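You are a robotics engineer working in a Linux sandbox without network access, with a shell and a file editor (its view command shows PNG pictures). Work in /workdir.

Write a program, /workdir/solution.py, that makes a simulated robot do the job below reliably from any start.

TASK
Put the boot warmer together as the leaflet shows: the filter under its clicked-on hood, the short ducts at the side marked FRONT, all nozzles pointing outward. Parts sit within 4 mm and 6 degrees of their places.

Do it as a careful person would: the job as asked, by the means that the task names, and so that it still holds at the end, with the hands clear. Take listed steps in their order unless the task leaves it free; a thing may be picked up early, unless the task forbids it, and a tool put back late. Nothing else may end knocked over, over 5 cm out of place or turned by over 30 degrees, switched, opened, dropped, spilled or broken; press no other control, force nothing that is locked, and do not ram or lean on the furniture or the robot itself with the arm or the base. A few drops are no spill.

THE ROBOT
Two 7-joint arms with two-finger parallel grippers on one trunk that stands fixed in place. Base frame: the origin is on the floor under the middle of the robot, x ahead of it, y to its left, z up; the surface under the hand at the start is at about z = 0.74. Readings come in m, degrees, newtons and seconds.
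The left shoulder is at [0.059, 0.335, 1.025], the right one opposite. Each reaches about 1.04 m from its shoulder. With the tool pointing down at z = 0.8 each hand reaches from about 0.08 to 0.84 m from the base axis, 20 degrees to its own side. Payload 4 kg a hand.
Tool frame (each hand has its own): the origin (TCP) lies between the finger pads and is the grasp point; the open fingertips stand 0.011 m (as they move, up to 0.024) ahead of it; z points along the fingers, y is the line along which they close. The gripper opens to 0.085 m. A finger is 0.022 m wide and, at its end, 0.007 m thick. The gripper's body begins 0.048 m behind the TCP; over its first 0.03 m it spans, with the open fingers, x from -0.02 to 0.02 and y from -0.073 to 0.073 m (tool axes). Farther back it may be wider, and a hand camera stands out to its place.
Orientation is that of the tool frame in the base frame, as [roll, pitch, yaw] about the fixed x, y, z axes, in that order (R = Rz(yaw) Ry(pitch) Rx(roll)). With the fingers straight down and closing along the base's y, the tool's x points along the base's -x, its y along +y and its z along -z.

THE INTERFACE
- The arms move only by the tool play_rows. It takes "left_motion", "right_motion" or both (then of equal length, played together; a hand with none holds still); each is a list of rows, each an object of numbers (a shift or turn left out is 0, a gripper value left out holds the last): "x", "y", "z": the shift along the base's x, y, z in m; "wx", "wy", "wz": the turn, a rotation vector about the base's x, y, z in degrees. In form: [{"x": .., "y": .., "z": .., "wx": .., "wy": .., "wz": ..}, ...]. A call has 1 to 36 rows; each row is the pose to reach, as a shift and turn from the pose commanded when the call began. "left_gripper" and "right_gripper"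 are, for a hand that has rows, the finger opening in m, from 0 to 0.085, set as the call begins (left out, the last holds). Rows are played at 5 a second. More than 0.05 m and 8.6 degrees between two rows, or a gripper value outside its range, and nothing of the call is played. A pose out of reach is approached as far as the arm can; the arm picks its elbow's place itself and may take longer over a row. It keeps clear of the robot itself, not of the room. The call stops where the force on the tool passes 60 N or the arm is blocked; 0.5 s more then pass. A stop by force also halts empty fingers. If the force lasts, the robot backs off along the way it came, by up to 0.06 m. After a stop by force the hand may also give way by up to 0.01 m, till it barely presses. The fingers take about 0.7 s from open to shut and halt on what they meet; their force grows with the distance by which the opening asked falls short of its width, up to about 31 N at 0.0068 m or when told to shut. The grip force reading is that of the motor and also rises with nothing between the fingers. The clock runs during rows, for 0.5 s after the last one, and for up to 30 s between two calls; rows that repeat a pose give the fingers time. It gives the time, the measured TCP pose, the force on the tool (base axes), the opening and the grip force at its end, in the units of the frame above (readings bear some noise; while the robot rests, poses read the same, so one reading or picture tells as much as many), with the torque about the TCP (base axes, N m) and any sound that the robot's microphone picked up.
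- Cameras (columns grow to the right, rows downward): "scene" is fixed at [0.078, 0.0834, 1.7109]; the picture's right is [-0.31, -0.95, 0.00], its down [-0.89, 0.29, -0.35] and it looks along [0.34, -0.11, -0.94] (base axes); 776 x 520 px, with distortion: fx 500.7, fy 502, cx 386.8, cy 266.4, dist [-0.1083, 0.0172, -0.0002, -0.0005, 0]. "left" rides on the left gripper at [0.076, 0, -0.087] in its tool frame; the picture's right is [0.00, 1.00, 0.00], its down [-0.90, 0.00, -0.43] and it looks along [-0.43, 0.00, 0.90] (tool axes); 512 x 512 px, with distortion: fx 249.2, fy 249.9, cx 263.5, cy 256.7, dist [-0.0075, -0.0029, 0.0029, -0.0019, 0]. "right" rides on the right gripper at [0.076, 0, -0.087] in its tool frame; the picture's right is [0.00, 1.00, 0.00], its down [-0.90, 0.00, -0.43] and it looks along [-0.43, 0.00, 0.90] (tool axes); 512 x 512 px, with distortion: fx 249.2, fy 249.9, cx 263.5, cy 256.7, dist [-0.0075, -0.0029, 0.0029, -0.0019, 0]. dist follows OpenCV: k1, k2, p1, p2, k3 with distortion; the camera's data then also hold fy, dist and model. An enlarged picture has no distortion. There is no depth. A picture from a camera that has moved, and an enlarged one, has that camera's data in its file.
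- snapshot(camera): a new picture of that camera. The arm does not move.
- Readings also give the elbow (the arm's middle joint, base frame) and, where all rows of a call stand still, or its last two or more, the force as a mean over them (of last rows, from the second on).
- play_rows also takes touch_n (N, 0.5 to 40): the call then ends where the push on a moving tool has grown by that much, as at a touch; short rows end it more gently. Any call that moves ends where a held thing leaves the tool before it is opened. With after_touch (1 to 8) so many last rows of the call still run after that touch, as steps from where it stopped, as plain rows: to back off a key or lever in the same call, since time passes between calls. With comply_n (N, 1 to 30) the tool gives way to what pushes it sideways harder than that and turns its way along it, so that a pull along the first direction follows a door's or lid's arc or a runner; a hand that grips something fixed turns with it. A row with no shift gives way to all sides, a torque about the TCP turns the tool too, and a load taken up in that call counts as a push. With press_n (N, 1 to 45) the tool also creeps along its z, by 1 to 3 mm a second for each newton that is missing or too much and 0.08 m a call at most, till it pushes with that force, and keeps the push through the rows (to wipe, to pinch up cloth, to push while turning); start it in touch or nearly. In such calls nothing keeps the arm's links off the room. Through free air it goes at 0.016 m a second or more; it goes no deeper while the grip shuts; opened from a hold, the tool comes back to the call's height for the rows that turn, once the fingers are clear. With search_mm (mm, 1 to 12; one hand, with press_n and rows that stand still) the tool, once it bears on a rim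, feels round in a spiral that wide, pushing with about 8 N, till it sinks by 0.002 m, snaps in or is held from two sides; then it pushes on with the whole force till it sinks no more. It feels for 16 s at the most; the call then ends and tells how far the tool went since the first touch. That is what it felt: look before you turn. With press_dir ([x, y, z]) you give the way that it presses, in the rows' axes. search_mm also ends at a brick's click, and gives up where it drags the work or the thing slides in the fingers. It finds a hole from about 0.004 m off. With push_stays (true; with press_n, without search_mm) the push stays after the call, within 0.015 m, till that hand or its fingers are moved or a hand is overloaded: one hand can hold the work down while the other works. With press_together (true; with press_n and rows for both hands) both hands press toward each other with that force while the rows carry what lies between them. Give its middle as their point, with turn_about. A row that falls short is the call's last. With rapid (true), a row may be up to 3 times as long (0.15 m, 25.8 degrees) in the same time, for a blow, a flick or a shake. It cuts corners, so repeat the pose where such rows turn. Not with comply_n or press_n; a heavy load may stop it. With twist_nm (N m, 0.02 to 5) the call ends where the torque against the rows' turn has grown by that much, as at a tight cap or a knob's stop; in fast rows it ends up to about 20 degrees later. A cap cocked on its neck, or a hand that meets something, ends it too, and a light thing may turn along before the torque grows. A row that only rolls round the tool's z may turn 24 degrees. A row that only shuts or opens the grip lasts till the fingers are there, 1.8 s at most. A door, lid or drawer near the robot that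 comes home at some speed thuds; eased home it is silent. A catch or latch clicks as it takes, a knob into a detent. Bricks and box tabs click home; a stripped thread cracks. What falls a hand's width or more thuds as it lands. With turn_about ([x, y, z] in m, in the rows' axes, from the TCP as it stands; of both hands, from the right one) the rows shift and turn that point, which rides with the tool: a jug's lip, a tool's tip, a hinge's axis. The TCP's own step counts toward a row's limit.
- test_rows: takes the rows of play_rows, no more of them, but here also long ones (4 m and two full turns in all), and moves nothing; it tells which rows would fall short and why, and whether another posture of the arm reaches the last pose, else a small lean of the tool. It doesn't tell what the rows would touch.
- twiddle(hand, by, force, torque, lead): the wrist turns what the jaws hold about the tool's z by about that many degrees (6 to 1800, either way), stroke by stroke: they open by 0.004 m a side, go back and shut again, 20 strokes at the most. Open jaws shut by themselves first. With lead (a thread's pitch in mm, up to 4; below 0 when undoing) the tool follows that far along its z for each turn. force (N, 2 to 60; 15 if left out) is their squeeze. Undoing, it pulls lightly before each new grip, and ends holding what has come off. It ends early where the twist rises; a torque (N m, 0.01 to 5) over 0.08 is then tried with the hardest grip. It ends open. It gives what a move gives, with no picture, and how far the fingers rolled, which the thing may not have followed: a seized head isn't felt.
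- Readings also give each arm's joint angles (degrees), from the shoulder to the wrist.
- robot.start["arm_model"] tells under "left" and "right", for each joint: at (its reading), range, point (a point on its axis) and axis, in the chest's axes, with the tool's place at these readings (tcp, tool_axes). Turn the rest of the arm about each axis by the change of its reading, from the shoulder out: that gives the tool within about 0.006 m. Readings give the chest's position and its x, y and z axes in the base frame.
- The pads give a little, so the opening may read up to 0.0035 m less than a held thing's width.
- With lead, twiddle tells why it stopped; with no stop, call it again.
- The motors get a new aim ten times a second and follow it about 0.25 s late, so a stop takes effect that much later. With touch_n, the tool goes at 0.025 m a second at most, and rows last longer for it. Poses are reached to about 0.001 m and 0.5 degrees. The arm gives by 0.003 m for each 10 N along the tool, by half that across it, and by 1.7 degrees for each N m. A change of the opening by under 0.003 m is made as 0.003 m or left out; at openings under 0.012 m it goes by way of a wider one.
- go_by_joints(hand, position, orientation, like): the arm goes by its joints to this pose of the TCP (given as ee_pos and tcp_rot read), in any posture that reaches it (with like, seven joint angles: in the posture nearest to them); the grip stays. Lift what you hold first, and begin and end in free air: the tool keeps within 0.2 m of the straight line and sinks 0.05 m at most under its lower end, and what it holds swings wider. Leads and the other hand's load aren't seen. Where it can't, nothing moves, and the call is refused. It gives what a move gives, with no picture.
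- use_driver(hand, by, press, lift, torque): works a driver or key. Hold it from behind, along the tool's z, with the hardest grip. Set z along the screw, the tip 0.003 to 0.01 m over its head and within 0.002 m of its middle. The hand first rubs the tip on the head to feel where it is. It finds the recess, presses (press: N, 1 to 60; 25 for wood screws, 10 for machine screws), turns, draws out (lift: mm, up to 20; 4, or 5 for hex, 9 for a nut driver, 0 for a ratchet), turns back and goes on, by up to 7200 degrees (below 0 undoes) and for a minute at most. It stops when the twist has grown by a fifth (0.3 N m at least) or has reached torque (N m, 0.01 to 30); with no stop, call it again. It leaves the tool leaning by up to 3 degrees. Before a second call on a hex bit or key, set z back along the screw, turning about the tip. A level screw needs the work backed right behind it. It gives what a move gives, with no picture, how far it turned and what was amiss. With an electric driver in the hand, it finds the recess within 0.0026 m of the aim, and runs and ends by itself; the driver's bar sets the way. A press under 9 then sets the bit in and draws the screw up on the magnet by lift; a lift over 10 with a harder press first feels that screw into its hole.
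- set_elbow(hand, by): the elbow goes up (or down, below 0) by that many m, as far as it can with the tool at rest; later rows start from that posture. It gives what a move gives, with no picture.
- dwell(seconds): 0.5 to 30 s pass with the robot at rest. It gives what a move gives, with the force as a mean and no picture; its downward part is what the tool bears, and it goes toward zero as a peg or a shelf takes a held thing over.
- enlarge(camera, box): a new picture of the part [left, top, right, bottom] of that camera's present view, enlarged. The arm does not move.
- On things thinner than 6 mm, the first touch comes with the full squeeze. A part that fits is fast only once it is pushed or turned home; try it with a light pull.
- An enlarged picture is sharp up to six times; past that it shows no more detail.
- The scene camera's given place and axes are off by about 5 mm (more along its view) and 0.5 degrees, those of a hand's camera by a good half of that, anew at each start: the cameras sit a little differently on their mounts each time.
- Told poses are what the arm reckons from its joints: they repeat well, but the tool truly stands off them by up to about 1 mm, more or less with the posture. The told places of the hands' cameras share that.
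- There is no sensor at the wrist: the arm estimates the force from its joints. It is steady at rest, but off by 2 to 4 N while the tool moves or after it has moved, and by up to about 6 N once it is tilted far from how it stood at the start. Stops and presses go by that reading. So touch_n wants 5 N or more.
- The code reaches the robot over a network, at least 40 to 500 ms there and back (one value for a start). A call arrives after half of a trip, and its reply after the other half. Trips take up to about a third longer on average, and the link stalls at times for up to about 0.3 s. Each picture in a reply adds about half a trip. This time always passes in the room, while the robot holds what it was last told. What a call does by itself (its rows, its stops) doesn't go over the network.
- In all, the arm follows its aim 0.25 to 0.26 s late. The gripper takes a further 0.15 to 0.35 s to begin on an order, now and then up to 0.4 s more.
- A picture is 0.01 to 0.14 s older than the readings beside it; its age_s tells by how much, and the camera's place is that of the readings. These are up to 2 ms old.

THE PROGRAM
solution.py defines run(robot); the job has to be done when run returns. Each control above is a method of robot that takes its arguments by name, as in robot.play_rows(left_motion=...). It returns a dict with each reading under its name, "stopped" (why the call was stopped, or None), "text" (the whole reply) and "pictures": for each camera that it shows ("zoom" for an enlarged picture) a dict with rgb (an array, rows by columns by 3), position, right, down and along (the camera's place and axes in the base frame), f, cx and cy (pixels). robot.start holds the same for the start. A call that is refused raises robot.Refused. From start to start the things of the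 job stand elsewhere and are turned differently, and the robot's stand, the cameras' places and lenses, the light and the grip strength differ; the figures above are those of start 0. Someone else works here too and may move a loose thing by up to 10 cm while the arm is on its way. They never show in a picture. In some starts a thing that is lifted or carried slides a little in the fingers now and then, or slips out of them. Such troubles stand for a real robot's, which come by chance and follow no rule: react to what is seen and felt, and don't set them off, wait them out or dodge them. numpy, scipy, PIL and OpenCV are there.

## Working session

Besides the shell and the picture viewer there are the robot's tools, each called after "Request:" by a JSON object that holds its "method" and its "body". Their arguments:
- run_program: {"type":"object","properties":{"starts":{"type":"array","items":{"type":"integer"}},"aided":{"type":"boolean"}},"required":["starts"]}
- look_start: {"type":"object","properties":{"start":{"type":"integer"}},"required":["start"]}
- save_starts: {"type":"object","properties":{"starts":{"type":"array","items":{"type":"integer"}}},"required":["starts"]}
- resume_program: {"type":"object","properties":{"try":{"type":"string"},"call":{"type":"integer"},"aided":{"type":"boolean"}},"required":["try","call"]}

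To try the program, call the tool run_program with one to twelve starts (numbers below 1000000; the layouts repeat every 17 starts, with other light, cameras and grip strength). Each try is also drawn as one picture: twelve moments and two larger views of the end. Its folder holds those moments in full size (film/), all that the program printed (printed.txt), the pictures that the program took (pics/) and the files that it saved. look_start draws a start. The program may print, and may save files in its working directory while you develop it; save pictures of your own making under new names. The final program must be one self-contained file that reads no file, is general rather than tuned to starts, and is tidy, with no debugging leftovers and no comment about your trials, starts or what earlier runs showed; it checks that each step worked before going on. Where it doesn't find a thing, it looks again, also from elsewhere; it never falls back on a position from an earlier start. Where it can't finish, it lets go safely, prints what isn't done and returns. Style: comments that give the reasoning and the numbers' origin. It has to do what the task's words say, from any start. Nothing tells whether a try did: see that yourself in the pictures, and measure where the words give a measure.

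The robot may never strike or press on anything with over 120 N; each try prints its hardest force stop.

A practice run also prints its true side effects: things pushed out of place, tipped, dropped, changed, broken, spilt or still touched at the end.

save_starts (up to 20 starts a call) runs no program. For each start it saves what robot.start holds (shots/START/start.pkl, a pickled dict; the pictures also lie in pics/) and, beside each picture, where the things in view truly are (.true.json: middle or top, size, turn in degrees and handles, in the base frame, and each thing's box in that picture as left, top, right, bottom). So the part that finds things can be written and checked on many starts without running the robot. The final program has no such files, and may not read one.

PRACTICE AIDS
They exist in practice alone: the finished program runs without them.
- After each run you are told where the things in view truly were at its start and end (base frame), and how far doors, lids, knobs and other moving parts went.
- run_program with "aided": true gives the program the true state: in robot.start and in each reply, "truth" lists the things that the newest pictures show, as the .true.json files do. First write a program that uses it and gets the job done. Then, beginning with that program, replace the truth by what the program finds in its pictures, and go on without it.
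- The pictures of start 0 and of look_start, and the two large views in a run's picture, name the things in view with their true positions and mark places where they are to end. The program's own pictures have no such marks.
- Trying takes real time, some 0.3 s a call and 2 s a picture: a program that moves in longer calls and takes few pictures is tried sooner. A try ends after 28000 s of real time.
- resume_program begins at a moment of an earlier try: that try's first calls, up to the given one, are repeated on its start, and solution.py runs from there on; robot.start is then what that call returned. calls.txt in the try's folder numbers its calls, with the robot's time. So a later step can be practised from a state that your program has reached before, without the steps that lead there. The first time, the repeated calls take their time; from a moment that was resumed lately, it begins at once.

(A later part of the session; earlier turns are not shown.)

```bash
cd /workdir/dev && wc -l src/*.py && cat src/b_vision.py
```

```text
  258 src/a_shapes.py
  250 src/b_vision.py
  435 src/c_scene.py
  254 src/d_arm.py
  192 src/e_plan.py
  376 src/f_job.py
 1765 total
# ---------------------------------------------------------------- pictures

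OTHER, TABLE, WHITE, GREY, TEAL, ORANGE, UNSEEN = range(7)
COLOUR = {"base": WHITE, "filter": TEAL, "nozzle": ORANGE, "long duct": GREY, "short duct": GREY, "hood": GREY}
# How much the things' edges are rounded, as seen in close pictures.
EDGE_RADIUS = 1.2 * MM


def hue_and_light(rgb):
    """log(red / green), log(blue / green) and the log of the brightness."""
    log = np.log(cv2.GaussianBlur(rgb.astype(np.float32), (0, 0), 1.0) + 4)
    return np.dstack([log[..., 0] - log[..., 1], log[..., 2] - log[..., 1], log.mean(2)])


def told_pose(picture):
    left, _, right = np.linalg.svd(np.column_stack([picture[axis] for axis in ("right", "down", "along")]))
    return pose_of(picture["position"], left @ right)


class Camera:
    """What is learnt about one hand camera: the table's colour in it and the error of its mount."""

    def __init__(self, picture):
        # The green table is the least red large area in the half that the fingers leave free.
        pixels = hue_and_light(picture["rgb"][:256]).reshape(-1, 3)
        pixels = pixels[pixels[:, 2] > np.percentile(pixels[:, 2], 90) - 1.2]
        self.table = np.median(pixels[pixels[:, 0] < np.percentile(pixels[:, 0], 8) + 0.03], axis=0)
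        self.error = np.zeros(6)

    @property
    def correction(self):
        return pose_of(self.error[:3], Rotation.from_rotvec(self.error[3:]).as_matrix())


class View:
    """An undistorted picture with a colour class for each pixel; the robot's hands are UNSEEN."""

    def __init__(self, picture, camera, hands):
        self.camera, self.told = camera, told_pose(picture)
        self.focal, self.middle = picture["f"], np.array([picture["cx"], picture["cy"]])
        self.rgb = picture["rgb"].astype(np.float32)
        red, blue, light = (hue_and_light(self.rgb) - camera.table).transpose(2, 0, 1)
        # Taken relative to the table's, these don't depend on the light or the colour cast. The limits lie
        # midway between the materials' measured values; shade makes the table less blue, and glare more.
        self.labels = np.select([red > 0.4, (red < -0.11) & (light > -1.8),
                                 (blue > 0.16 + 0.15 * light) & ((red < 0.075) | (light < -0.9)),
                                 red < 0.062, blue > red - 0.09],
                                [ORANGE, TEAL, GREY, TABLE, WHITE], OTHER).astype(np.uint8)
        for hand in hands:
            self.labels[self.silhouette(hand, 1.5 * MM)] = UNSEEN

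    @property
    def pose(self):
        return self.told @ self.camera.correction

    def project(self, points):
        local = carry(inverse(self.pose), points)
        depth = local[..., 2:]
        return self.middle + self.focal * local[..., :2] / np.maximum(depth, MM), depth[..., 0]

    def silhouette(self, body, margin):
        """The pixels that the body covers when grown by margin."""
        mask, nearest = np.zeros(self.rgb.shape[:2], np.uint8), 20 * MM
        for solid in body.shape.solids:
            points = carry(body.pose, solid + margin * np.sign(solid - solid.mean(0)))
            depth = self.project(points)[1] - nearest
            if depth.max() > 0:
                # What reaches behind the camera is cut off just beyond its housing.
                front, back = np.nonzero((depth[:, None] > 0) & (depth <= 0))
                share = (depth[front] / (depth[front] - depth[back]))[:, None]
                points = np.vstack([points[depth > 0], points[front] + share * (points[back] - points[front])])
                cv2.fillConvexPoly(mask, cv2.convexHull(self.project(points)[0].round().astype(np.int32)), 1)
        return mask > 0

    def onto_plane(self, image, grid, height, outside=0):
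        """An image of this view as it falls on the grid's cells at that height."""
        lens = np.array([[self.focal, 0, self.middle[0]], [0, self.focal, self.middle[1]], [0, 0, 1]])
        cells = np.array([[0, grid.step, grid.origin[0]], [grid.step, 0, grid.origin[1]], [0, 0, height], [0, 0, 1]])
        return cv2.warpPerspective(image, lens @ inverse(self.pose)[:3] @ cells, grid.size[::-1],
                                   flags=cv2.WARP_INVERSE_MAP | cv2.INTER_NEAREST, borderValue=outside)

    def first_entry(self, bodies, points, grow):
        """Where the rays to the points first enter any of the bodies (1 at the points)."""
        origin, first = self.pose[:3, 3], np.full(len(points), np.inf)
        rays = unit(points - origin)
        for body in bodies:
            near = np.linalg.norm(np.cross(rays, body.centre - origin), axis=1) < body.shape.radius + 2 * grow
            if near.any():
                first[near] = np.minimum(first[near], body.entry(origin, points[near], grow))
        return first

    def tally(self, body, others):
        """Labels seen on the body and just around it, where no other body is in the way."""
        pixels, depth = self.project(body.corners)
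        size = np.array(self.labels.shape[::-1])
        margin = 6 * MM * self.focal / max(depth.min(), MM)
        low, high = np.maximum(pixels.min(0) - margin, 0), np.minimum(pixels.max(0) + margin, size - 1)
        if depth.min() < 20 * MM or (high <= low).any():
            return np.zeros((2, UNSEEN))
        stride = np.sqrt(np.prod(high - low) / 1200)
        pixels = np.stack(np.meshgrid(*(np.arange(a, b, stride) for a, b in zip(low, high))), -1).reshape(-1, 2)
        labels = self.labels[tuple(pixels.round().astype(int).T[::-1])]
        points = carry(self.pose, np.c_[(pixels - self.middle) / self.focal, np.ones(len(pixels))])
        core, skin, halo = (body.entry(self.pose[:3, 3], points, grow * MM) for grow in (-1, 1.5, 5))
        blocked = self.first_entry(others, points, MM)
        on, around = core < blocked, np.isinf(skin) & np.isfinite(halo) & np.isinf(blocked)
        area = (stride * depth.mean() / self.focal / MM) ** 2
        return np.array([np.bincount(labels[where], minlength=UNSEEN + 1)[:UNSEEN] * area for where in (on, around)])

    def match(self, body, others, span, by_colour):
        """Find the body's edges within span of where they should be.

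        By colour, only the outline is sought, as the end of the body's colour class: rough,
        but hard to mislead. Else all edges are, as the steepest change in the picture.
        Returns the edge points, how their pixels answer to a shift (px/m), the misses (px, else nan) and weights.
        """
        shape, axes, origin = body.shape, body.pose[:3, :3], self.pose[:3, 3]
        points, dark = carry(body.pose, shape.points), shape.dark_side @ axes.T
        first, second = (normals @ axes.T for normals in shape.normals)
        sight = unit(origin - points)
        facing = np.array([(sight * first).sum(1), (sight * second).sum(1)])
        outline = facing.prod(0) < 0
        crease = (facing.min(0) > 0.15) & (((first * second).sum(1) < 0.5) | dark.any(1))
        across = unit(np.cross(shape.tangents @ axes.T, sight))
        across *= np.where((across * np.where(dark.any(1)[:, None], dark, first + second)).sum(1) < 0, -1, 1)[:, None]
        # The real edges are rounded, so an outline lies a little inside the model's sharp corner.
        inset = EDGE_RADIUS * outline * ((across * (first + second)).sum(1) / (1 + (first * second).sum(1)) - 1)
        pixels, depth = self.project(points - inset[:, None] * across)
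        framed = (depth > 20 * MM) & ((pixels > 3) & (pixels < np.array(self.labels.shape[::-1]) - 4)).all(1)
        keep = np.flatnonzero(framed & (outline if by_colour else outline | crease))
        if by_colour:
            keep = keep[np.isinf(body.entry(origin, points[keep] + 0.6 * MM * across[keep]))]
        else:
            keep = keep[body.entry(origin, points[keep], -0.2 * MM) > 1]
        keep = keep[self.first_entry(others, points[keep], 0.5 * MM) > 1 - MM / depth[keep]]
        if not len(keep):
            return np.zeros((0, 3)), np.zeros((0, 3)), np.zeros(0), np.zeros(0)
        points, pixels, depth, across = points[keep], pixels[keep], depth[keep], across[keep]
        # "across" is normal to the plane through the camera and the edge, so also to the edge's image.
        planar = across @ self.pose[:3, :2]
        normals = unit(planar)
        response = across * (self.focal / depth / np.linalg.norm(planar, axis=1))[:, None]
        reach = max(span * self.focal / np.median(depth), 2)
        step = max(reach / 12, 0.5)
        offsets = np.arange(-np.ceil(reach / step) - 4, np.ceil(reach / step) + 5) * step
        line = (pixels[:, None] + offsets[:, None] * normals[:, None]).astype(np.float32)
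        labels = cv2.remap(self.labels, line, None, cv2.INTER_NEAREST, borderValue=UNSEEN)
        if by_colour:
            evidence = (labels == COLOUR[body.kind]).astype(float)
            strength = -ndimage.gaussian_filter1d(evidence, 2, axis=1, order=1) / 0.15
        else:
            sideways = (1.5 * normals[:, None, ::-1] * [1, -1]).astype(np.float32)
            rgb = sum(cv2.remap(self.rgb, line + k * sideways, None, cv2.INTER_LINEAR) for k in (-1, 0, 1)) / 3
            slope = ndimage.gaussian_filter1d(rgb, 1.5, axis=1, order=1)
            strength = np.where(dark[keep].any(1)[:, None], -slope.sum(2) / 1.7, np.linalg.norm(slope, axis=2))
            # An edge counts from a slope of 1 % of the brightness a sample; grain gives less.
            strength /= 0.01 * (rgb.mean((1, 2))[:, None] + 30)
        strength[ndimage.maximum_filter1d(labels == UNSEEN, 7, axis=1)] = np.nan
        best = 4 + np.argmax(np.nan_to_num(strength * np.exp(-0.5 * (offsets / reach) ** 2))[:, 4:-4], axis=1)
        before, peak, after = (strength[np.arange(len(best)), best + k] for k in (-1, 0, 1))
        found = (peak > 1) & (peak >= before) & (peak > after)
        misses = offsets[best] + 0.5 * step * (before - after) / np.where(found, before - 2 * peak + after, 1)
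        judged = ~np.isnan(strength[:, len(offsets) // 2])
        # A rounded edge between two faces of one colour shows only as a band of shading or a highlight.
        trust = np.where(outline | dark.any(1), 1, 0.2)[keep]
        return points[judged], response[judged], np.where(found, misses, np.nan)[judged], trust[judged]


def edges_in_place(body, views, others):
    """The share of the body's edges that the pictures show within 0.6 mm, or most of a pixel, of their places."""
    _, response, misses, trust = map(np.concatenate, zip(*(view.match(body, others, MM, False) for view in views)))
    return (abs(misses) < np.maximum(0.8, 0.6 * MM * np.linalg.norm(response, axis=1))) @ trust / (trust.sum() + 5)


def agreement(body, views, others):
    """How well the pictures bear a body out (up to 1), and the area of it that they show (mm2).

    Half is for its colour filling the outline and ending there, half for its edges being in place.
    """
    on, around = sum(view.tally(body, others) for view in views)
    colour = COLOUR[body.kind]
    # Dark panels, slits and holes belong to any part, as long as its own colour shows too.
    own = on[colour] + (min(on[GREY], 2 * on[colour]) if colour != GREY else 0)
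    # A narrow strip of surroundings says little, so 500 mm2 of neutral ground are counted in.
    filling = own / (on.sum() + 1) - around[colour] / (around.sum() + 500)
    return (filling + edges_in_place(body, views, others)) / 2, on.sum()


# Search spans in mm: first for the outline by colour, then for all edges.
ROUGH = [(9, True), (6, True), (3, True), (2, True)]
FINE = [(1.8, False), (1.2, False), (0.8, False), (0.8, False)]
# How far a fit may go from its first guess: x, y, z (mm) and turns about them (degrees).
STANDING = (20, 20, 0.05, 0.05, 0.05, 20)
FREE = (20, 20, 20, 20, 20, 20)
# The data sheet gives the hand cameras' places as off by about 3 mm (more along the view) and 0.3 degrees.
MOUNT_SLACK = (2.5, 2.5, 5, 0.3, 0.3, 0.3)
IN_SI = np.repeat([MM, np.pi / 180], 3)


def fit(body, views, others, slack, rounds=ROUGH + FINE, axes=np.eye(3), cameras=(), fixed=()):
    """Move the body till its edges lie on those in the views; the cameras given are corrected with it.

    fixed are pairs of a view and a body of known pose, already lined up with it, that bear on the cameras alone.
    Returns the moved body and the median distance (mm) from its edges to those found.
    """
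    spread = np.concatenate([slack * IN_SI] + [MOUNT_SLACK * IN_SI] * len(cameras))
    state = np.concatenate([np.zeros(6)] + [camera.error for camera in cameras])
    start, centre, residue = body.pose, body.centre, np.inf
    for span, by_colour in rounds:
        matches = []
        for view, target in [(view, body) for view in views] + list(fixed):
            reach = span if target is body else min(span, 1.5)
            points, response, miss, trust = view.match(target, others, reach * MM, by_colour)
            row = np.zeros((len(miss), len(state)))
            row[:, :6] = np.c_[response @ axes, np.cross(points - body.centre, response) @ axes] * (target is body)
            if view.camera in cameras:
                first, eye = 6 + 6 * cameras.index(view.camera), view.pose
                row[:, first:first + 6] = -np.c_[response @ eye[:3, :3],
                                                 np.cross(points - eye[:3, 3], response) @ eye[:3, :3]]
            scale = np.linalg.norm(response, axis=1) * MM
            matches.append([column[~np.isnan(miss)] for column in (row, miss, scale, trust)])
        rows, misses, scales, trust = map(np.concatenate, zip(*matches))
        if len(misses) < 12:
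            return body, np.inf
        # Neighbouring samples share their errors, so each counts as good to 1.5 px only.
        change, weights = np.zeros(len(state)), trust / 1.5 ** 2
        for _ in range(5):
            change = np.linalg.solve(rows.T * weights @ rows + np.diag(spread ** -2),
                                     rows.T * weights @ misses - state / spread ** 2)
            left = misses - rows @ change
            weights = trust / 1.5 ** 2 / (1 + (left / np.maximum(0.4 * span * scales, 4 if by_colour else 1)) ** 2) ** 2
        state, residue = state + change, np.median(abs(left) / scales)
        spin = Rotation.from_rotvec(axes @ state[3:6]).as_matrix()
        body = body.at(pose_of(centre + axes @ state[:3] - spin @ centre, spin) @ start)
        for camera, error in zip(cameras, state[6:].reshape(-1, 6)):
            camera.error = error
    return body, residue


def line_up_camera(view, pads):
    """Correct a camera until its own finger pads are where they must be.

    The pads have many parallel edges a few millimetres apart, so the fit is begun from many places.
    """
    camera, first, results = view.camera, view.camera.error, []
    for x, y in itertools.product(np.arange(-6, 7, 2) * MM, repeat=2):
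        camera.error = first + [x, y, 0, 0, 0, 0]
        fit(pads, [], [], STANDING, FINE, cameras=[camera], fixed=[(view, pads)])
        results.append((edges_in_place(pads, [view], []), camera.error))
    camera.error = max(results, key=lambda result: result[0])[1]
```

```bash
cd /workdir/dev && cat t32.py && cat t30.py && cat src/a_shapes.py
```

```text
from t30 import *
def dense(view,pads,blur,power):
    points,response=view.match(pads,[],MM,False)[:2]
    axes=view.pose[:3,:3]; across=S.unit(response@axes[:,:2])
    slopes=np.stack(np.gradient(cv2.GaussianBlur(np.log(view.rgb+30),(0,0),blur),axis=(1,0)),-1)
    shifts=np.mgrid[-8:8.1:.5,-8:8.1:.5,-4:5].reshape(3,-1).T*MM
    c,r=view.project(points-(shifts@axes.T)[:,None])[0].round().astype(int).clip(0,len(slopes)-1).transpose(2,0,1)
    sc=(np.linalg.norm(np.einsum('spck,pk->spc',slopes[r,c],across),axis=-1)**power).mean(1)
    b=sc.argmax(); far=np.linalg.norm((shifts-shifts[b])[:,:2],axis=1)>2.1*MM; m=np.median(sc)
    return shifts[b],(sc[far].max()-m)/(sc[b]-m)
def one(name):
    R,cams,pads,en,base=calib_data(name)
    rounds=[(7,False),(4,False),(2,False)]+S.FINE
    base=S.fit(base,en,[],S.STANDING,rounds,cameras=cams)[0]; out=[]
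    for v,b in pads:
        first=v.camera.error; s=''
        for blur,power in ((1.5,.5),(2,.3),(2,1)):
            sh,m=dense(v,b,blur,power); s+=f" {(first[:3]+sh)*1e3}".replace('\n','') if 0 else f" {((first[:3]+sh)*1e3).round(1).tolist()}{m:.2f}".replace(', ',',')
        out.append(s)
    return name[9:]+' '+' | '.join(out)
if __name__=='__main__':
  with Pool(2) as p:
    for o in p.imap(one,names()): print(o)
from devutil import *
import itertools
from scipy import ndimage
from multiprocessing import Pool
S=load(); cv2.setNumThreads(1); MM=1e-3
def calib_data(name):
    R=Run(S,name); cams={}; pads=[]
    for k in (5,6):
        i=R.info[k]; p=dict(R.pics[k-1][2]['pictures']['zoom']); p['rgb']=cv2.imread(R.files[k-1])[...,::-1].copy()
        c=S.Camera.__new__(S.Camera); c.table=i['table']; c.error=np.zeros(6); cams[i['side']]=c
        pads.append((S.View(p,c,[]),S.pads_body(i['tool'],i['gap'])))
    en=[R.view(k) for k in range(8,19,2)]
    for v in en: v.camera=cams[v.side]
    base=S.find_base([R.view(3),R.view(4)])
    return R,list(cams.values()),pads,en,base
def grain(v):
    g=cv2.GaussianBlur(v.rgb,(0,0),1); d=np.linalg.norm(g[:,2:]-g[:,:-2],axis=2)/2
    return np.median(d/(0.01*(g.mean(2)[:,1:-1]+30)))
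def one(name):
    R,cams,pads,en,base=calib_data(name)
    rounds=[(7,False),(4,False),(2,False)]+S.FINE
    base=S.fit(base,en,[],S.STANDING,rounds,cameras=cams)[0]; out=[]
    for v,b in pads:
        first=v.camera.error; res=[]
        for x,y in itertools.product(np.arange(-6,7,2)*MM,repeat=2):
            v.camera.error=first+[x,y,0,0,0,0]; S.fit(b,[],[],S.STANDING,S.FINE,cameras=[v.camera],fixed=[(v,b)])
            res.append((round(S.edges_in_place(b,[v],[]),2),v.camera.error/S.IN_SI))
        res.sort(key=lambda r:-r[0]); other=[r for r in res if np.linalg.norm((r[1]-res[0][1])[:2])>2][0]
        out.append(f"grain {grain(v):.2f} first {(first/S.IN_SI)[:3].round(1)} best {res[0][0]} {res[0][1][:3].round(1)} other {other[0]}")
    return name[4:]+' '+' | '.join(out)
def names():
    d={}
    for f in sorted(glob.glob('/workdir/runs/01[1-9]_*')+glob.glob('/workdir/runs/0[2-9]*')): d[f.split('_')[-1]]=os.path.basename(f)
    return list(d.values())
if __name__=='__main__':
    with Pool(2) as p:
        for o in p.imap(one,names()): print(o)
"""Put the boot warmer together as its leaflet shows.

The hand cameras survey the table, and models of the base and the ten parts are
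fitted to the pictures. The places are then filled in the leaflet's order. Every
pick and every insertion is preceded by a close look and followed by a check;
whatever fails a check leads to a new survey, and the work goes on from what is
really there. Lengths are in metres unless marked MM, angles in degrees, and a
pose is a 4 x 4 matrix in the robot's base frame.
"""
import collections
import contextlib
import functools
import heapq
import itertools

import cv2
import numpy as np
from scipy import ndimage
from scipy.spatial import ConvexHull
from scipy.spatial.transform import Rotation

MM = 0.001
TABLE_Z = 0.74
X, Y, Z = np.eye(3)
SIDE = {"left": 1, "right": -1}


class Trouble(Exception):
    """A step did not go as expected, so the table has to be looked over again."""


# ---------------------------------------------------------------- geometry

def pose_of(position=(0, 0, 0), rotation=np.eye(3)):
    pose = np.eye(4)
    pose[:3, :3], pose[:3, 3] = rotation, position
    return pose


def turn(axis, degrees):
    return Rotation.from_rotvec(np.multiply(axis, degrees), degrees=True).as_matrix()


def shifted(pose, shift):
    return pose_of(shift) @ pose


def inverse(pose):
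    return np.linalg.inv(pose)


def carry(pose, points):
    return points @ pose[:3, :3].T + pose[:3, 3]


def unit(vectors):
    return vectors / (np.linalg.norm(vectors, axis=-1, keepdims=True) + 1e-12)


def wrap(degrees):
    return (degrees + 180) % 360 - 180


def bearing(vector):
    return np.degrees(np.arctan2(vector[1], vector[0]))


def turn_between(a, b):
    """Rotation vector (degrees, base axes) that takes pose a's axes to pose b's."""
    return Rotation.from_matrix(b[:3, :3] @ a[:3, :3].T).as_rotvec(degrees=True)


def apart(a, b):
    """Distance and angle between two poses."""
    return np.linalg.norm(a[:3, 3] - b[:3, 3]), np.linalg.norm(turn_between(a, b))


def box(xs, ys, zs):
    return list(itertools.product(xs, ys, zs))


def rounded(half_x, half_y, radius):
    """Anticlockwise outline of a rectangle with rounded corners."""
    angles = np.radians([a + b for a in (0, 90, 180, 270) for b in (0, 30, 60, 90)])
    corners = np.repeat([(1, 1), (-1, 1), (-1, -1), (1, -1)], 4, axis=0)
    return corners * [half_x - radius, half_y - radius] + radius * np.c_[np.cos(angles), np.sin(angles)]


def prism(outline, *heights):
    return [(x, y, z) for x, y in outline for z in heights]


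def patch(centre, along, across):
    """Corners of a rectangle on a face whose outward normal is along x across."""
    return [centre + a * along + b * across for a, b in ((1, 1), (-1, 1), (-1, -1), (1, -1))]


class Shape:
    """A union of convex solids with dark patches (holes, slits) on its faces, given in mm.

    Points sampled along the edges serve both for matching pictures and for
    collision tests: two convex solids overlap only if an edge of one enters the other.
    """

    def __init__(self, solids, patches=(), spacing=2.5):
        self.solids = [np.array(solid, float) * MM for solid in solids]
        self.planes, edges = [], []
        for corners in self.solids:
            hull = ConvexHull(corners)
            self.planes.append(np.unique(hull.equations.round(7), axis=0))
            normals = hull.equations[:, :3]
            for i, (triangle, neighbours) in enumerate(zip(hull.simplices, hull.neighbors)):
                edges += [(*corners[np.delete(triangle, k)], normals[i], normals[j], np.zeros(3))
                          for k, j in enumerate(neighbours) if j > i and normals[i] @ normals[j] < 0.9999]
        for corners in patches:
            corners = np.array(corners, float) * MM
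            normal = unit(np.cross(corners[1] - corners[0], corners[2] - corners[1]))
            edges += [(a, b, normal, normal, unit(np.cross(normal, b - a)))
                      for a, b in zip(corners, np.roll(corners, -1, axis=0))]
        samples = []
        for a, b, first, second, dark in edges:
            count = int(np.ceil(np.linalg.norm(b - a) / (spacing * MM)))
            samples += [(a + (b - a) * (i + 0.5) / count, unit(b - a), first, second, dark) for i in range(count)]
        points, tangents, first, second, dark = np.array(samples).transpose(1, 0, 2)
        # Where two solids meet, their edges are no edges of the whole.
        step = 0.1 * MM * (first - second)
        real = (np.minimum(self.distance(points + step), self.distance(points - step)) > -0.01 * MM)
        self.points, self.tangents, self.dark_side = points[real], tangents[real], dark[real]
        self.normals = first[real], second[real]
        self.corners = np.vstack(self.solids)
        self.centre = (self.corners.min(0) + self.corners.max(0)) / 2
        self.radius = np.linalg.norm(self.corners - self.centre, axis=1).max()

    def distance(self, points):
        """Signed distance of points from the shape (a lower bound beside its edges)."""
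        return np.min([(points @ p[:, :3].T + p[:, 3]).max(-1) for p in self.planes], axis=0)

    def entry(self, origin, points, grow):
        """Where rays from origin enter the grown shape: 1 at the given points, inf for a miss."""
        nearest = np.full(len(points), np.inf)
        for planes in self.planes:
            slope = (points - origin) @ planes[:, :3].T + 1e-12
            crossing = (grow - planes[:, :3] @ origin - planes[:, 3]) / slope
            enter = np.where(slope < 0, crossing, 0).max(1)
            leave = np.where(slope > 0, crossing, np.inf).min(1)
            nearest = np.minimum(nearest, np.where(enter < leave, enter, np.inf))
        return nearest


class Body:
    """A shape at a pose; kind names its entry in SHAPES, or is None for a hand."""

    def __init__(self, kind, pose, shape=None):
        self.kind, self.pose, self.shape = kind, pose, shape or SHAPES[kind]

    def at(self, pose):
        return Body(self.kind, pose, self.shape)

    @property
    def centre(self):
        return carry(self.pose, self.shape.centre)

    @property
    def corners(self):
        return carry(self.pose, self.shape.corners)

    def entry(self, origin, points, grow=0.0):
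        local = inverse(self.pose)
        return self.shape.entry(carry(local, origin), carry(local, points), grow)

    def clearance(self, others, limit=20 * MM):
        """Smallest gap to the other bodies, counted up to limit."""
        for other in others:
            for a, b in ((self, other), (other, self)):
                points = carry(inverse(b.pose) @ a.pose, a.shape.points)
                low, high = b.shape.corners.min(0) - limit, b.shape.corners.max(0) + limit
                points = points[((points > low) & (points < high)).all(1)]
                if len(points):
                    limit = min(limit, b.shape.distance(points).min())
                if limit < 0:
                    return limit
        return limit


# ---------------------------------------------------------------- the things
# Sizes in mm, measured in close pictures. Each frame has its origin in the middle
# of the underside as assembled. The base's FRONT and a nozzle's mouth lie toward -y.

BASE_TOP = 56
SOCKET_X, SOCKET_Y = 64, 42
SPIGOT = 16
SOCKETS = [(sx * SOCKET_X, sy * SOCKET_Y) for sy in (1, -1) for sx in (1, -1)]
LABEL = np.array([0, -66, BASE_TOP])
SPIGOT_SOLID = prism(rounded(11.8, 17.8, 3), 0) + prism(rounded(12.8, 18.8, 4), 1, SPIGOT)


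def duct_shape(height):
    return Shape([SPIGOT_SOLID, prism(rounded(16.3, 22.3, 6), SPIGOT, height)],
                 [prism(rounded(13.7, 19.7, 4), height), prism(rounded(10.2, 16.2, 2)[::-1], 0)])


def nozzle_shape():
    collar = [(-22.5, SPIGOT), (22.5, SPIGOT), (22.5, 37), (-22.5, 37)]
    head = [(-22.5, 37), (22.5, 37), (22.5, 46.5), (21, 52.5), (19, 56), (9, 71), (6, 74.3), (2, 76),
            (-33.5, 87.6), (-38.4, 84.7), (-43.3, 78), (-44.8, 74.5), (-43.3, 70)]
    slits = [patch(np.array([side * 16.3, y, z]), 1.2 * side * Y, 6 * Z) for side in (1, -1)
             for y, z in ((-28.5, 72), (-20.3, 66.6), (-12.2, 61.2), (-4, 55.8))]
    bodies = [[(x, y, z) for y, z in profile for x in (-16.3, 16.3)] for profile in (collar, head)]
    return Shape([SPIGOT_SOLID] + bodies, slits)


SHAPES = {
    "base": Shape([box((-99.8, 99.8), (-77.8, 77.8), (4, BASE_TOP))],
                  [patch(np.array([x, y, BASE_TOP]), 13.5 * X, 19.45 * Y) for x, y in SOCKETS]
                  + [patch(BASE_TOP * Z, 7.7 * X, 30.75 * Y)], spacing=3.5),
    "filter": Shape([box((-7, 7), (-30, 30), (0, 50))],
                    [patch(25 * Z + 7 * side * X, 24 * side * Y, 19 * Z) for side in (1, -1)]),
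    "hood": Shape([box((-12.5, 12.5), (-35.5, 35.5), (0, 21))],
                  [patch(21 * Z + 6.5 * i * Y, 8 * X, 1.25 * Y) for i in range(-4, 5)]
                  + [patch(0 * Z, 9 * X, -32 * Y)]),
    "long duct": duct_shape(121),
    "short duct": duct_shape(66),
    "nozzle": nozzle_shape(),
}


def finger_reach(gap):
    """How far the fingertips stand ahead of the TCP: they swing on 57 mm links."""
    return (24 - 57.15 + np.sqrt(57.15 ** 2 - (gap / MM / 2 - 6) ** 2)) * MM


@functools.cache
def hand_shape(gap_mm):
    """The hand in its tool frame, from the data sheet and from pictures of one hand by the other."""
    inner, tip = gap_mm / 2, finger_reach(gap_mm * MM) / MM
    solids = [box((-20, 20), (-43, 43), (-96, -46)),              # palm
              prism(rounded(42, 42, 24), -310, -96),              # wrist
              box((-55, -32), (-16, 16), (-121, -80)),            # plug
              box((62, 98), (-13, 13), (-135, -79)),              # camera
              box((30, 75), (-46, 46), (-163, -135))]             # its mount
    for s in (1, -1):
        finger = [(0, 0), (7, 0), (14, -9), (14, -37.5), (0, -37.5)]
        links = [(inner, tip - 37.5), (inner + 16, tip - 37.5), (inner + 30, tip - 47),
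                 (73, -65), (73, -95), (8, -95), (8, -55)]
        solids.append([(x, s * (inner + y), tip + z) for x in (-11, 11) for y, z in finger])
        solids.append([(x, s * y, z) for x in (-20, 20) for y, z in links])
    return Shape(solids, spacing=5)


def hand_body(tool, gap):
    return Body(None, tool, hand_shape(int(round(gap / MM))))


def pads_body(tool, gap):
    """The two finger pads alone, as exactly as a camera sees them: plates with rounded corners."""
    inner, tip = gap / MM / 2, finger_reach(gap) / MM
    profile = [(x, tip - 20 + z) for x, z in rounded(11, 20, 5) if z > 0] + [(-11, tip - 37.5), (11, tip - 37.5)]
    return Body(None, tool, Shape([[(x, s * y, z) for x, z in profile for y in (inner, inner + 6.7)] for s in (1, -1)]))
```

```bash
cd /workdir/dev && cat src/f_job.py
```

```text
# ---------------------------------------------------------------- the job

# Survey stations of the left hand, mirrored for the right: (x and y from the base, heading, tilt).
# Their different headings are what tells a camera's own error from the base's place.
STATIONS = [(-0.15, 0.14, 205, 12), (-0.07, 0.03, -10, 0), (0.02, 0.19, 80, 5)]
FURTHER_STATIONS = [(0.12, 0.25, 150, 25), (-0.08, 0.33, 210, 10), (-0.25, 0.25, 100, -5), (-0.2, 0.02, 215, 0)]
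# How far each part has to sink from its first possible touch.
SINKS = {"filter": 34 * MM, "hood": 16 * MM, "long duct": SPIGOT * MM, "short duct": SPIGOT * MM, "nozzle": SPIGOT * MM}
# A held part is measured this far over its first touch, which leaves room for it to have slid down.
HOVER = 28 * MM
HOOD = 1  # its number among the places


class Job:
    def __init__(self, robot):
        self.link = Link(robot)
        self.arms = {side: Arm(self.link, side) for side in SIDE}
        self.scene = None
        self.calibrated = False
        self.plan = None  # the carry that is under way
        self.refuge = None  # where on the table its part can be put if that fails
        self.alarms = 0  # surveys called for by the surroundings since a part was last seated
        self.hood_tries = 0

    # ---- getting about and looking

    def other(self, arm):
        return next(other for other in self.arms.values() if other is not arm)

    def look(self, arm, *bodies):
        return View(arm.picture_of(*bodies), arm.camera, [hand_body(each.tool, each.gap) for each in self.arms.values()])

    def park(self, arm):
        """Beside the robot, out of the other arm's way."""
        pose = hand_down([0.4, 0.6 * SIDE[arm.side], HIGH], 0)
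        if apart(arm.tool, pose)[0] > 10 * MM:
            arm.swing_over(pose)

    def come_to(self, arm, tool, back, gap):
        """Bring the empty hand down, and along its fingers till it is back short of a pose among the things."""
        stand_off, goal = drawn_back(tool, max(back, STAND_OFF)), drawn_back(tool, back)
        arm.swing_over(stand_off)
        # Anything may have been moved, so the hand goes down among the things only after a look, and by feel.
        arm.travel(stand_off, self.scene.skyline().clip(TABLE_Z + TALLEST))
        self.check_surroundings(arm)
        arm.follow(line_between(arm.tool, stand_off) + line_between(stand_off, goal) + [goal] * 2, gap, touch_n=15)

    def tour(self, middle, stations, base=None):
        """Whole views from the stations round middle and, if the base is given, enlarged ones of it."""
        whole, enlarged = [], []
        for arm in sorted(self.arms.values(), key=lambda arm: abs(arm.tool[1, 3] - middle[1])):
            sign = SIDE[arm.side]
            self.park(self.other(arm))
            for x, y, heading, tilt in stations:
                arm.swing_over(hand_down([middle[0] + x, middle[1] + sign * y, HIGH], sign * heading, tilt))
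                if arm.gap < 0.08:
                    arm.set_gap(0.085)
                whole.append(self.look(arm))
                if base:
                    enlarged.append(self.look(arm, base))
        return whole, enlarged

    def far_views(self):
        """From the parking places: too coarse for the parts, but they show what stands beside them."""
        for arm in self.arms.values():
            self.park(arm)
        return [self.look(arm) for arm in self.arms.values()]

    def calibrate(self):
        """Correct the cameras' mounts by the base and by their own finger pads; returns the whole views taken."""
        cameras = [arm.camera for arm in self.arms.values()]
        for camera in cameras:
            camera.error = np.zeros(6)
        views = [self.look(arm) for arm in self.arms.values()]
        base = find_base(views) or find_base(self.tour([0.55, 0], STATIONS + FURTHER_STATIONS)[0])
        if base is None:
            raise Trouble("the base is not to be seen")
        pads = []
        for arm in self.arms.values():
            arm.set_gap(0.03)
            body = pads_body(arm.tool, arm.gap)
            pads.append((View(arm.picture_of(body), arm.camera, []), body))
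        whole, enlarged = self.tour(base.centre, STATIONS, base)
        rounds = [(7, False), (4, False), (2, False)] + FINE
        base = fit(base, enlarged, [], STANDING, rounds, cameras=cameras)[0]
        # From that far, a camera's shift and its tilt look alike; the pads, close by, tell them apart.
        for view, body in pads:
            line_up_camera(view, body)
        base = fit(base, enlarged, [], STANDING, rounds, cameras=cameras, fixed=pads)[0]
        # The arms' own errors come to 2 mm at this range; a view that is off by more shows that the base was moved.
        for view in enlarged:
            alone, residue = fit(base, [view], [], STANDING, rounds)
            if residue > 0.4 or apart(alone.pose, base.pose)[0] > 3.5 * MM:
                raise Trouble("the base did not stay in place")
        self.calibrated = True
        return whole

    def survey(self, thorough):
        """Find everything anew. If a part is missing, look again and from more places."""
        for stations in [STATIONS + FURTHER_STATIONS] if thorough else [STATIONS, STATIONS + FURTHER_STATIONS]:
            if self.calibrated:
                views = self.tour(self.scene.base.centre if self.scene else [0.55, 0], stations)[0]
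            else:
                views = self.calibrate()
            base = find_base(views)
            if base:
                base = fit(base, views, [], STANDING, FINE)[0]
                # Once parts stand on the base they shade its label.
                base = turned_like(base, self.scene.base) if self.scene else face_front(base, views)
            if base:
                self.scene = Scene(views, self.far_views(), base, self.scene)
                if len(self.scene.seated) + len(self.scene.loose) == len(PLACES):
                    return
        if not base:
            raise Trouble("the base and its FRONT label are not to be seen")

    def check_surroundings(self, arm):
        """Take a whole view, and make sure that nothing in it has been moved.

        A patch that two fresh surveys have not explained is glare or shade, and does not hold the work up.
        """
        view = self.look(arm)
        # 600 mm2 is a third of the smallest part's top view.
        if self.alarms < 2 and (self.scene.misses_a_part(view, arm.load()) or self.scene.stray_area(view, arm.load()) > 600):
            self.alarms += 1
            raise Trouble("something seems to have been moved")
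        return view

    def side_view(self, arm, body):
        """The other hand's view of a body, with the base in the same picture."""
        base = self.scene.base
        return aligned(self.look(self.other(arm), body, base), base, self.scene.bodies(but=base) + [body])

    # ---- picking up

    def pick(self, arm, plan):
        """Take the plan's part; returns False if the close look calls for a new plan."""
        scene, part, grip = self.scene, plan.part, plan.grip
        others = scene.bodies(but=part)
        # The last look is from 12 mm short of the part, so that little time is left for it to be moved.
        back = finger_reach(grip.width) - carry(inverse(grip.pose), part.shape.corners)[:, 2].min() + 12 * MM
        scene.tried.append(part.pose @ grip.pose)
        self.come_to(arm, part.pose @ grip.pose, back, opened(grip, SPARE_ON))
        view = self.look(arm, part)
        # From so near, a true fit scores 0.75 and more, and a false one up to 0.6.
        part = right_way_up(refit(part, [view], others, needed=0.65), view, others)
        scene.loose[scene.loose.index(plan.part)] = part
        if offset(part, plan.part)[1] > 25:
            return False
        tool = part.pose @ grip.pose
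        arm.settle(drawn_back(tool, back))
        # The force reading wavers as the arm moves, so one early stop is no proof of a touch.
        if arm.feel_to(tool) > 2 * MM and arm.feel_to(tool) > 2 * MM:
            arm.move(drawn_back(tool, back))
            raise Trouble(f"the hand met something on its way to the {part.kind}")
        arm.settle(tool)
        arm.set_gap(0)
        # The pads give, so the opening reads up to 3.5 mm less than the width.
        if not -4 * MM < arm.gap - grip.width < 2 * MM:
            self.release(arm)
            raise Trouble(f"the fingers did not close on the {part.kind}")
        scene.loose.remove(part)
        arm.held = part.at(inverse(grip.pose))
        arm.follow(line_between(arm.tool, shifted(tool, 30 * MM * Z), step=10 * MM))
        return True

    # ---- putting in place

    def find_held(self, arm, view):
        known = arm.load()[0]
        body = held_fit(known, arm.tool, view, self.side_view(arm, known), self.scene.bodies())
        if body is None:
            raise Trouble(f"cannot see how the {known.kind} sits in the fingers")
        arm.held = known.at(inverse(arm.tool) @ body.pose)

    def seat_goal(self, place, like):
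        """The place's goal as last measured, the same way round as like."""
        goal = seat(self.scene.base, place)
        if goal.kind == "nozzle":
            # A duct has some play in its socket, and the nozzle goes where the duct really is.
            duct = self.scene.seated[GOES_ON[place]]
            goal = goal.at(duct.pose @ inverse(seat(self.scene.base, GOES_ON[place]).pose) @ goal.pose)
        return turned_like(goal, like)

    def measure_seat(self, arm, place, views):
        scene = self.scene
        scene.move_base(refit(scene.base, views, scene.bodies(but=scene.base) + arm.load()))
        if PLACES[place][0] == "nozzle":
            under = GOES_ON[place]
            others = scene.bodies(but=scene.seated[under]) + arm.load()
            scene.seated[under] = fit(seat(scene.base, under), views, others, (1, 1, 0.05, 0.05, 0.05, 1), FINE)[0]

    def line_up(self, arm, goal, height, place=None):
        """Hold the part at that height over its goal; returns the tool pose that would put it there.

        The arm's error changes with its pose, so part and seat are measured again after any large correction.
        """
        for _ in range(4):
            whole, close = self.check_surroundings(arm), self.look(arm, goal, *arm.load())
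            if place is not None:
                self.measure_seat(arm, place, [whole, close])
                goal = self.seat_goal(place, goal)
            self.find_held(arm, close)
            tool = goal.pose @ inverse(arm.held.pose)
            if hand_body(tool, arm.gap).clearance(self.scene.bodies()) < 0.5 * MM:
                raise Trouble(f"the {goal.kind} has slid too far in the fingers")
            distance, angle = apart(arm.tool, shifted(tool, height * Z))
            arm.settle(shifted(tool, height * Z))
            if distance < 15 * MM and angle < 3:
                break
        return tool

    def release(self, arm):
        arm.held = None
        arm.set_gap(min(arm.gap + SPARE_OFF, 0.085))
        arm.move(drawn_back(arm.tool, STAND_OFF), step=15 * MM)

    def insert(self, arm, place, goal):
        scene, sink = self.scene, SINKS[goal.kind]
        if place == HOOD:
            self.link.clicked = False
        arm.travel(shifted(goal.pose @ inverse(arm.held.pose), (sink + HOVER) * Z), scene.skyline())
        for attempt in range(4):
            tool = self.line_up(arm, goal, sink + HOVER, place)
            # The arm yields, so it has to aim some 6 mm too deep for the seat to be felt.
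            high = arm.feel_to(shifted(tool, -6 * MM * Z)) - 6 * MM
            if high > sink - 4 * MM and attempt:
                # Feeling round is for the rim only: on a part that is in, it drags the base along.
                arm.press(10, search_mm=3)
            elif 2.5 * MM < high <= sink - 4 * MM:
                arm.press(12)
            # The part's height in the fingers is known to 3 mm; a part that is this far in drops home by itself.
            if arm.tool[2, 3] - tool[2, 3] < 5.5 * MM:
                break
            arm.move(at_height(arm.tool, tool[2, 3] + sink + HOVER))
        else:
            raise Trouble(f"the {goal.kind} does not go in")
        if place == HOOD and not self.link.clicked:
            # Beyond some 30 N the hood slides in the fingers.
            arm.press_till_click((12, 20, 27))
        self.release(arm)
        goal = seat(scene.base, place)
        others = [body for body in scene.bodies() if not (place == HOOD and body.kind == "filter")]
        body = seated_fit(goal, [self.look(arm, goal), self.side_view(arm, goal)], others)
        if body is None:
            raise Trouble(f"the {goal.kind} does not sit in its place")
        scene.seated[place] = body

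    def click_hood(self):
        """Push the hood home with the shut fingertips, which can push harder than a grip."""
        scene = self.scene
        top = seat(scene.base, HOOD).corners[:, 2].max()
        others = scene.bodies(but=scene.seated[HOOD])
        tools = [hand_down([*scene.base.centre[:2], top + finger_reach(0)], heading) for heading in range(0, 360, 15)]
        tools = [tool for tool in tools if hand_body(tool, 0).clearance(others) > 4 * MM]
        for side, tool in sorted(itertools.product(SIDE, tools), key=lambda choice: strain(*choice, 10))[:1]:
            arm = self.arms[side]
            self.park(self.other(arm))
            self.come_to(arm, tool, HOVER, 0)
            arm.settle(shifted(tool, HOVER * Z))
            if arm.feel_to(shifted(tool, -6 * MM * Z)) < 12 * MM:
                arm.press_till_click((20, 32, 45))
            arm.move(drawn_back(tool, STAND_OFF))

    def set_down(self, arm, goal):
        """Stand the held part on the table at goal."""
        arm.travel(shifted(goal.pose @ inverse(arm.held.pose), HOVER * Z), self.scene.skyline())
        tool = self.line_up(arm, goal, HOVER)
        if arm.feel_to(shifted(tool, -6 * MM * Z)) > 10 * MM:
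            raise Trouble(f"the {goal.kind} met something over the table")
        self.release(arm)
        self.scene.loose.append(refit(goal, [self.look(arm, goal)], self.scene.bodies()))

    def let_go(self, arm):
        """After trouble: put what the hand holds on table that is seen to be bare, by feel."""
        choices = plans(self.scene, arm.load(), table_goals(self.scene, self.refuge, [-Z]), self.refuge, held=self.plan)
        with contextlib.suppress(Trouble):
            self.park(self.other(arm))
        for goal in itertools.chain([self.refuge], (plan.goal for plan in itertools.islice(choices, 0, 30, 5))):
            with contextlib.suppress(Trouble):
                # What has been moved may be the base with everything on it, so the way leads over that height.
                arm.travel(goal.pose @ inverse(arm.held.pose), self.scene.skyline().clip(0.97))
                labels = self.look(arm).tally(goal, self.scene.bodies() + arm.load()).sum(0)
                if labels[TABLE] >= 0.85 * labels.sum():
                    arm.move(shifted(goal.pose @ inverse(arm.held.pose), 130 * MM * Z))
                    break
            if not arm.held:
                return
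        arm.feel_to(shifted(arm.tool, (TABLE_Z - 15 * MM - arm.load()[0].corners[:, 2].min()) * Z))
        self.release(arm)

    # ---- the order of work

    def next_plan(self, place):
        """What to carry next for this place, and whether it goes there or first to the table."""
        scene = self.scene
        goal = seat(scene.base, place)
        parts = [part for part in scene.loose if part.kind == goal.kind]
        if not parts:
            raise Trouble(f"no {goal.kind} is to be seen")
        in_the_way = [part for part in scene.loose if part.corners[:, 2].min() > TABLE_Z + 15 * MM]
        plan = None if in_the_way else next(plans(scene, parts, [goal], None, SEATING_LEAN), None)
        if plan:
            return plan, True
        neighbours = sorted((part for part in scene.loose if part not in parts),
                            key=lambda part: min(np.linalg.norm(part.centre - body.centre) for body in parts + [goal]))
        for part in in_the_way + parts + neighbours[:3]:
            plan = detour(scene, part, goal if part in parts else None)
            if plan:
                return plan, False
        raise Trouble(f"found no way to take hold of a {goal.kind}")

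    def fill(self, place):
        for _ in range(8):
            self.plan, direct = self.next_plan(place)
            self.refuge = self.plan.part if direct else self.plan.goal
            arm = self.arms[self.plan.side]
            self.other(arm).swing_over(watching_pose(self.other(arm), self.scene, self.plan))
            if not self.pick(arm, self.plan):
                continue
            if direct:
                return self.insert(arm, place, self.plan.goal)
            self.set_down(arm, self.plan.goal)
        raise Trouble(f"the {PLACES[place][0]} could not be brought to its place")

    def secure_hood(self):
        """A hood that doesn't click even under the fingertips sits askew, and is put on anew, twice at most."""
        while not self.link.clicked and self.hood_tries < 3:
            self.click_hood()
            self.hood_tries += 1
            if not self.link.clicked and self.hood_tries < 3:
                self.scene.loose.append(self.scene.seated.pop(HOOD))
                self.fill(HOOD)

    def empty_hands(self):
        for arm in self.arms.values():
            if arm.held:
                self.let_go(arm)

    def work(self):
        """Survey and fill the places until a survey finds them all filled; returns whether one did."""
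        setbacks = 0  # troubles in a row with no part seated in between
        for _ in range(50):
            try:
                self.empty_hands()
                self.survey(thorough=setbacks > 2)
                if len(self.scene.seated) == len(PLACES) and (self.link.clicked or self.hood_tries == 3):
                    return True
                for place in range(len(PLACES)):
                    if place not in self.scene.seated:
                        self.fill(place)
                        self.scene.tried.clear()
                        setbacks = self.alarms = 0
                    if place == HOOD:
                        self.secure_hood()
            except Trouble as trouble:
                print(f"Looking again: {trouble}.")
                setbacks += 1
                if setbacks == 10:
                    break
        return False

    def assemble(self):
        checked = self.work()
        with contextlib.suppress(Trouble):
            self.empty_hands()
        for arm in self.arms.values():
            with contextlib.suppress(Trouble):
                self.park(arm)
        undone = [PLACES[place][0] for place in range(len(PLACES)) if not self.scene or place not in self.scene.seated]
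        undone += ["the hood's click"] * (not self.link.clicked) + ["the last check"] * (not checked)
        print("Not done: " + ", ".join(undone) if undone else "The boot warmer is put together.")


def run(robot):
    Job(robot).assemble()
```

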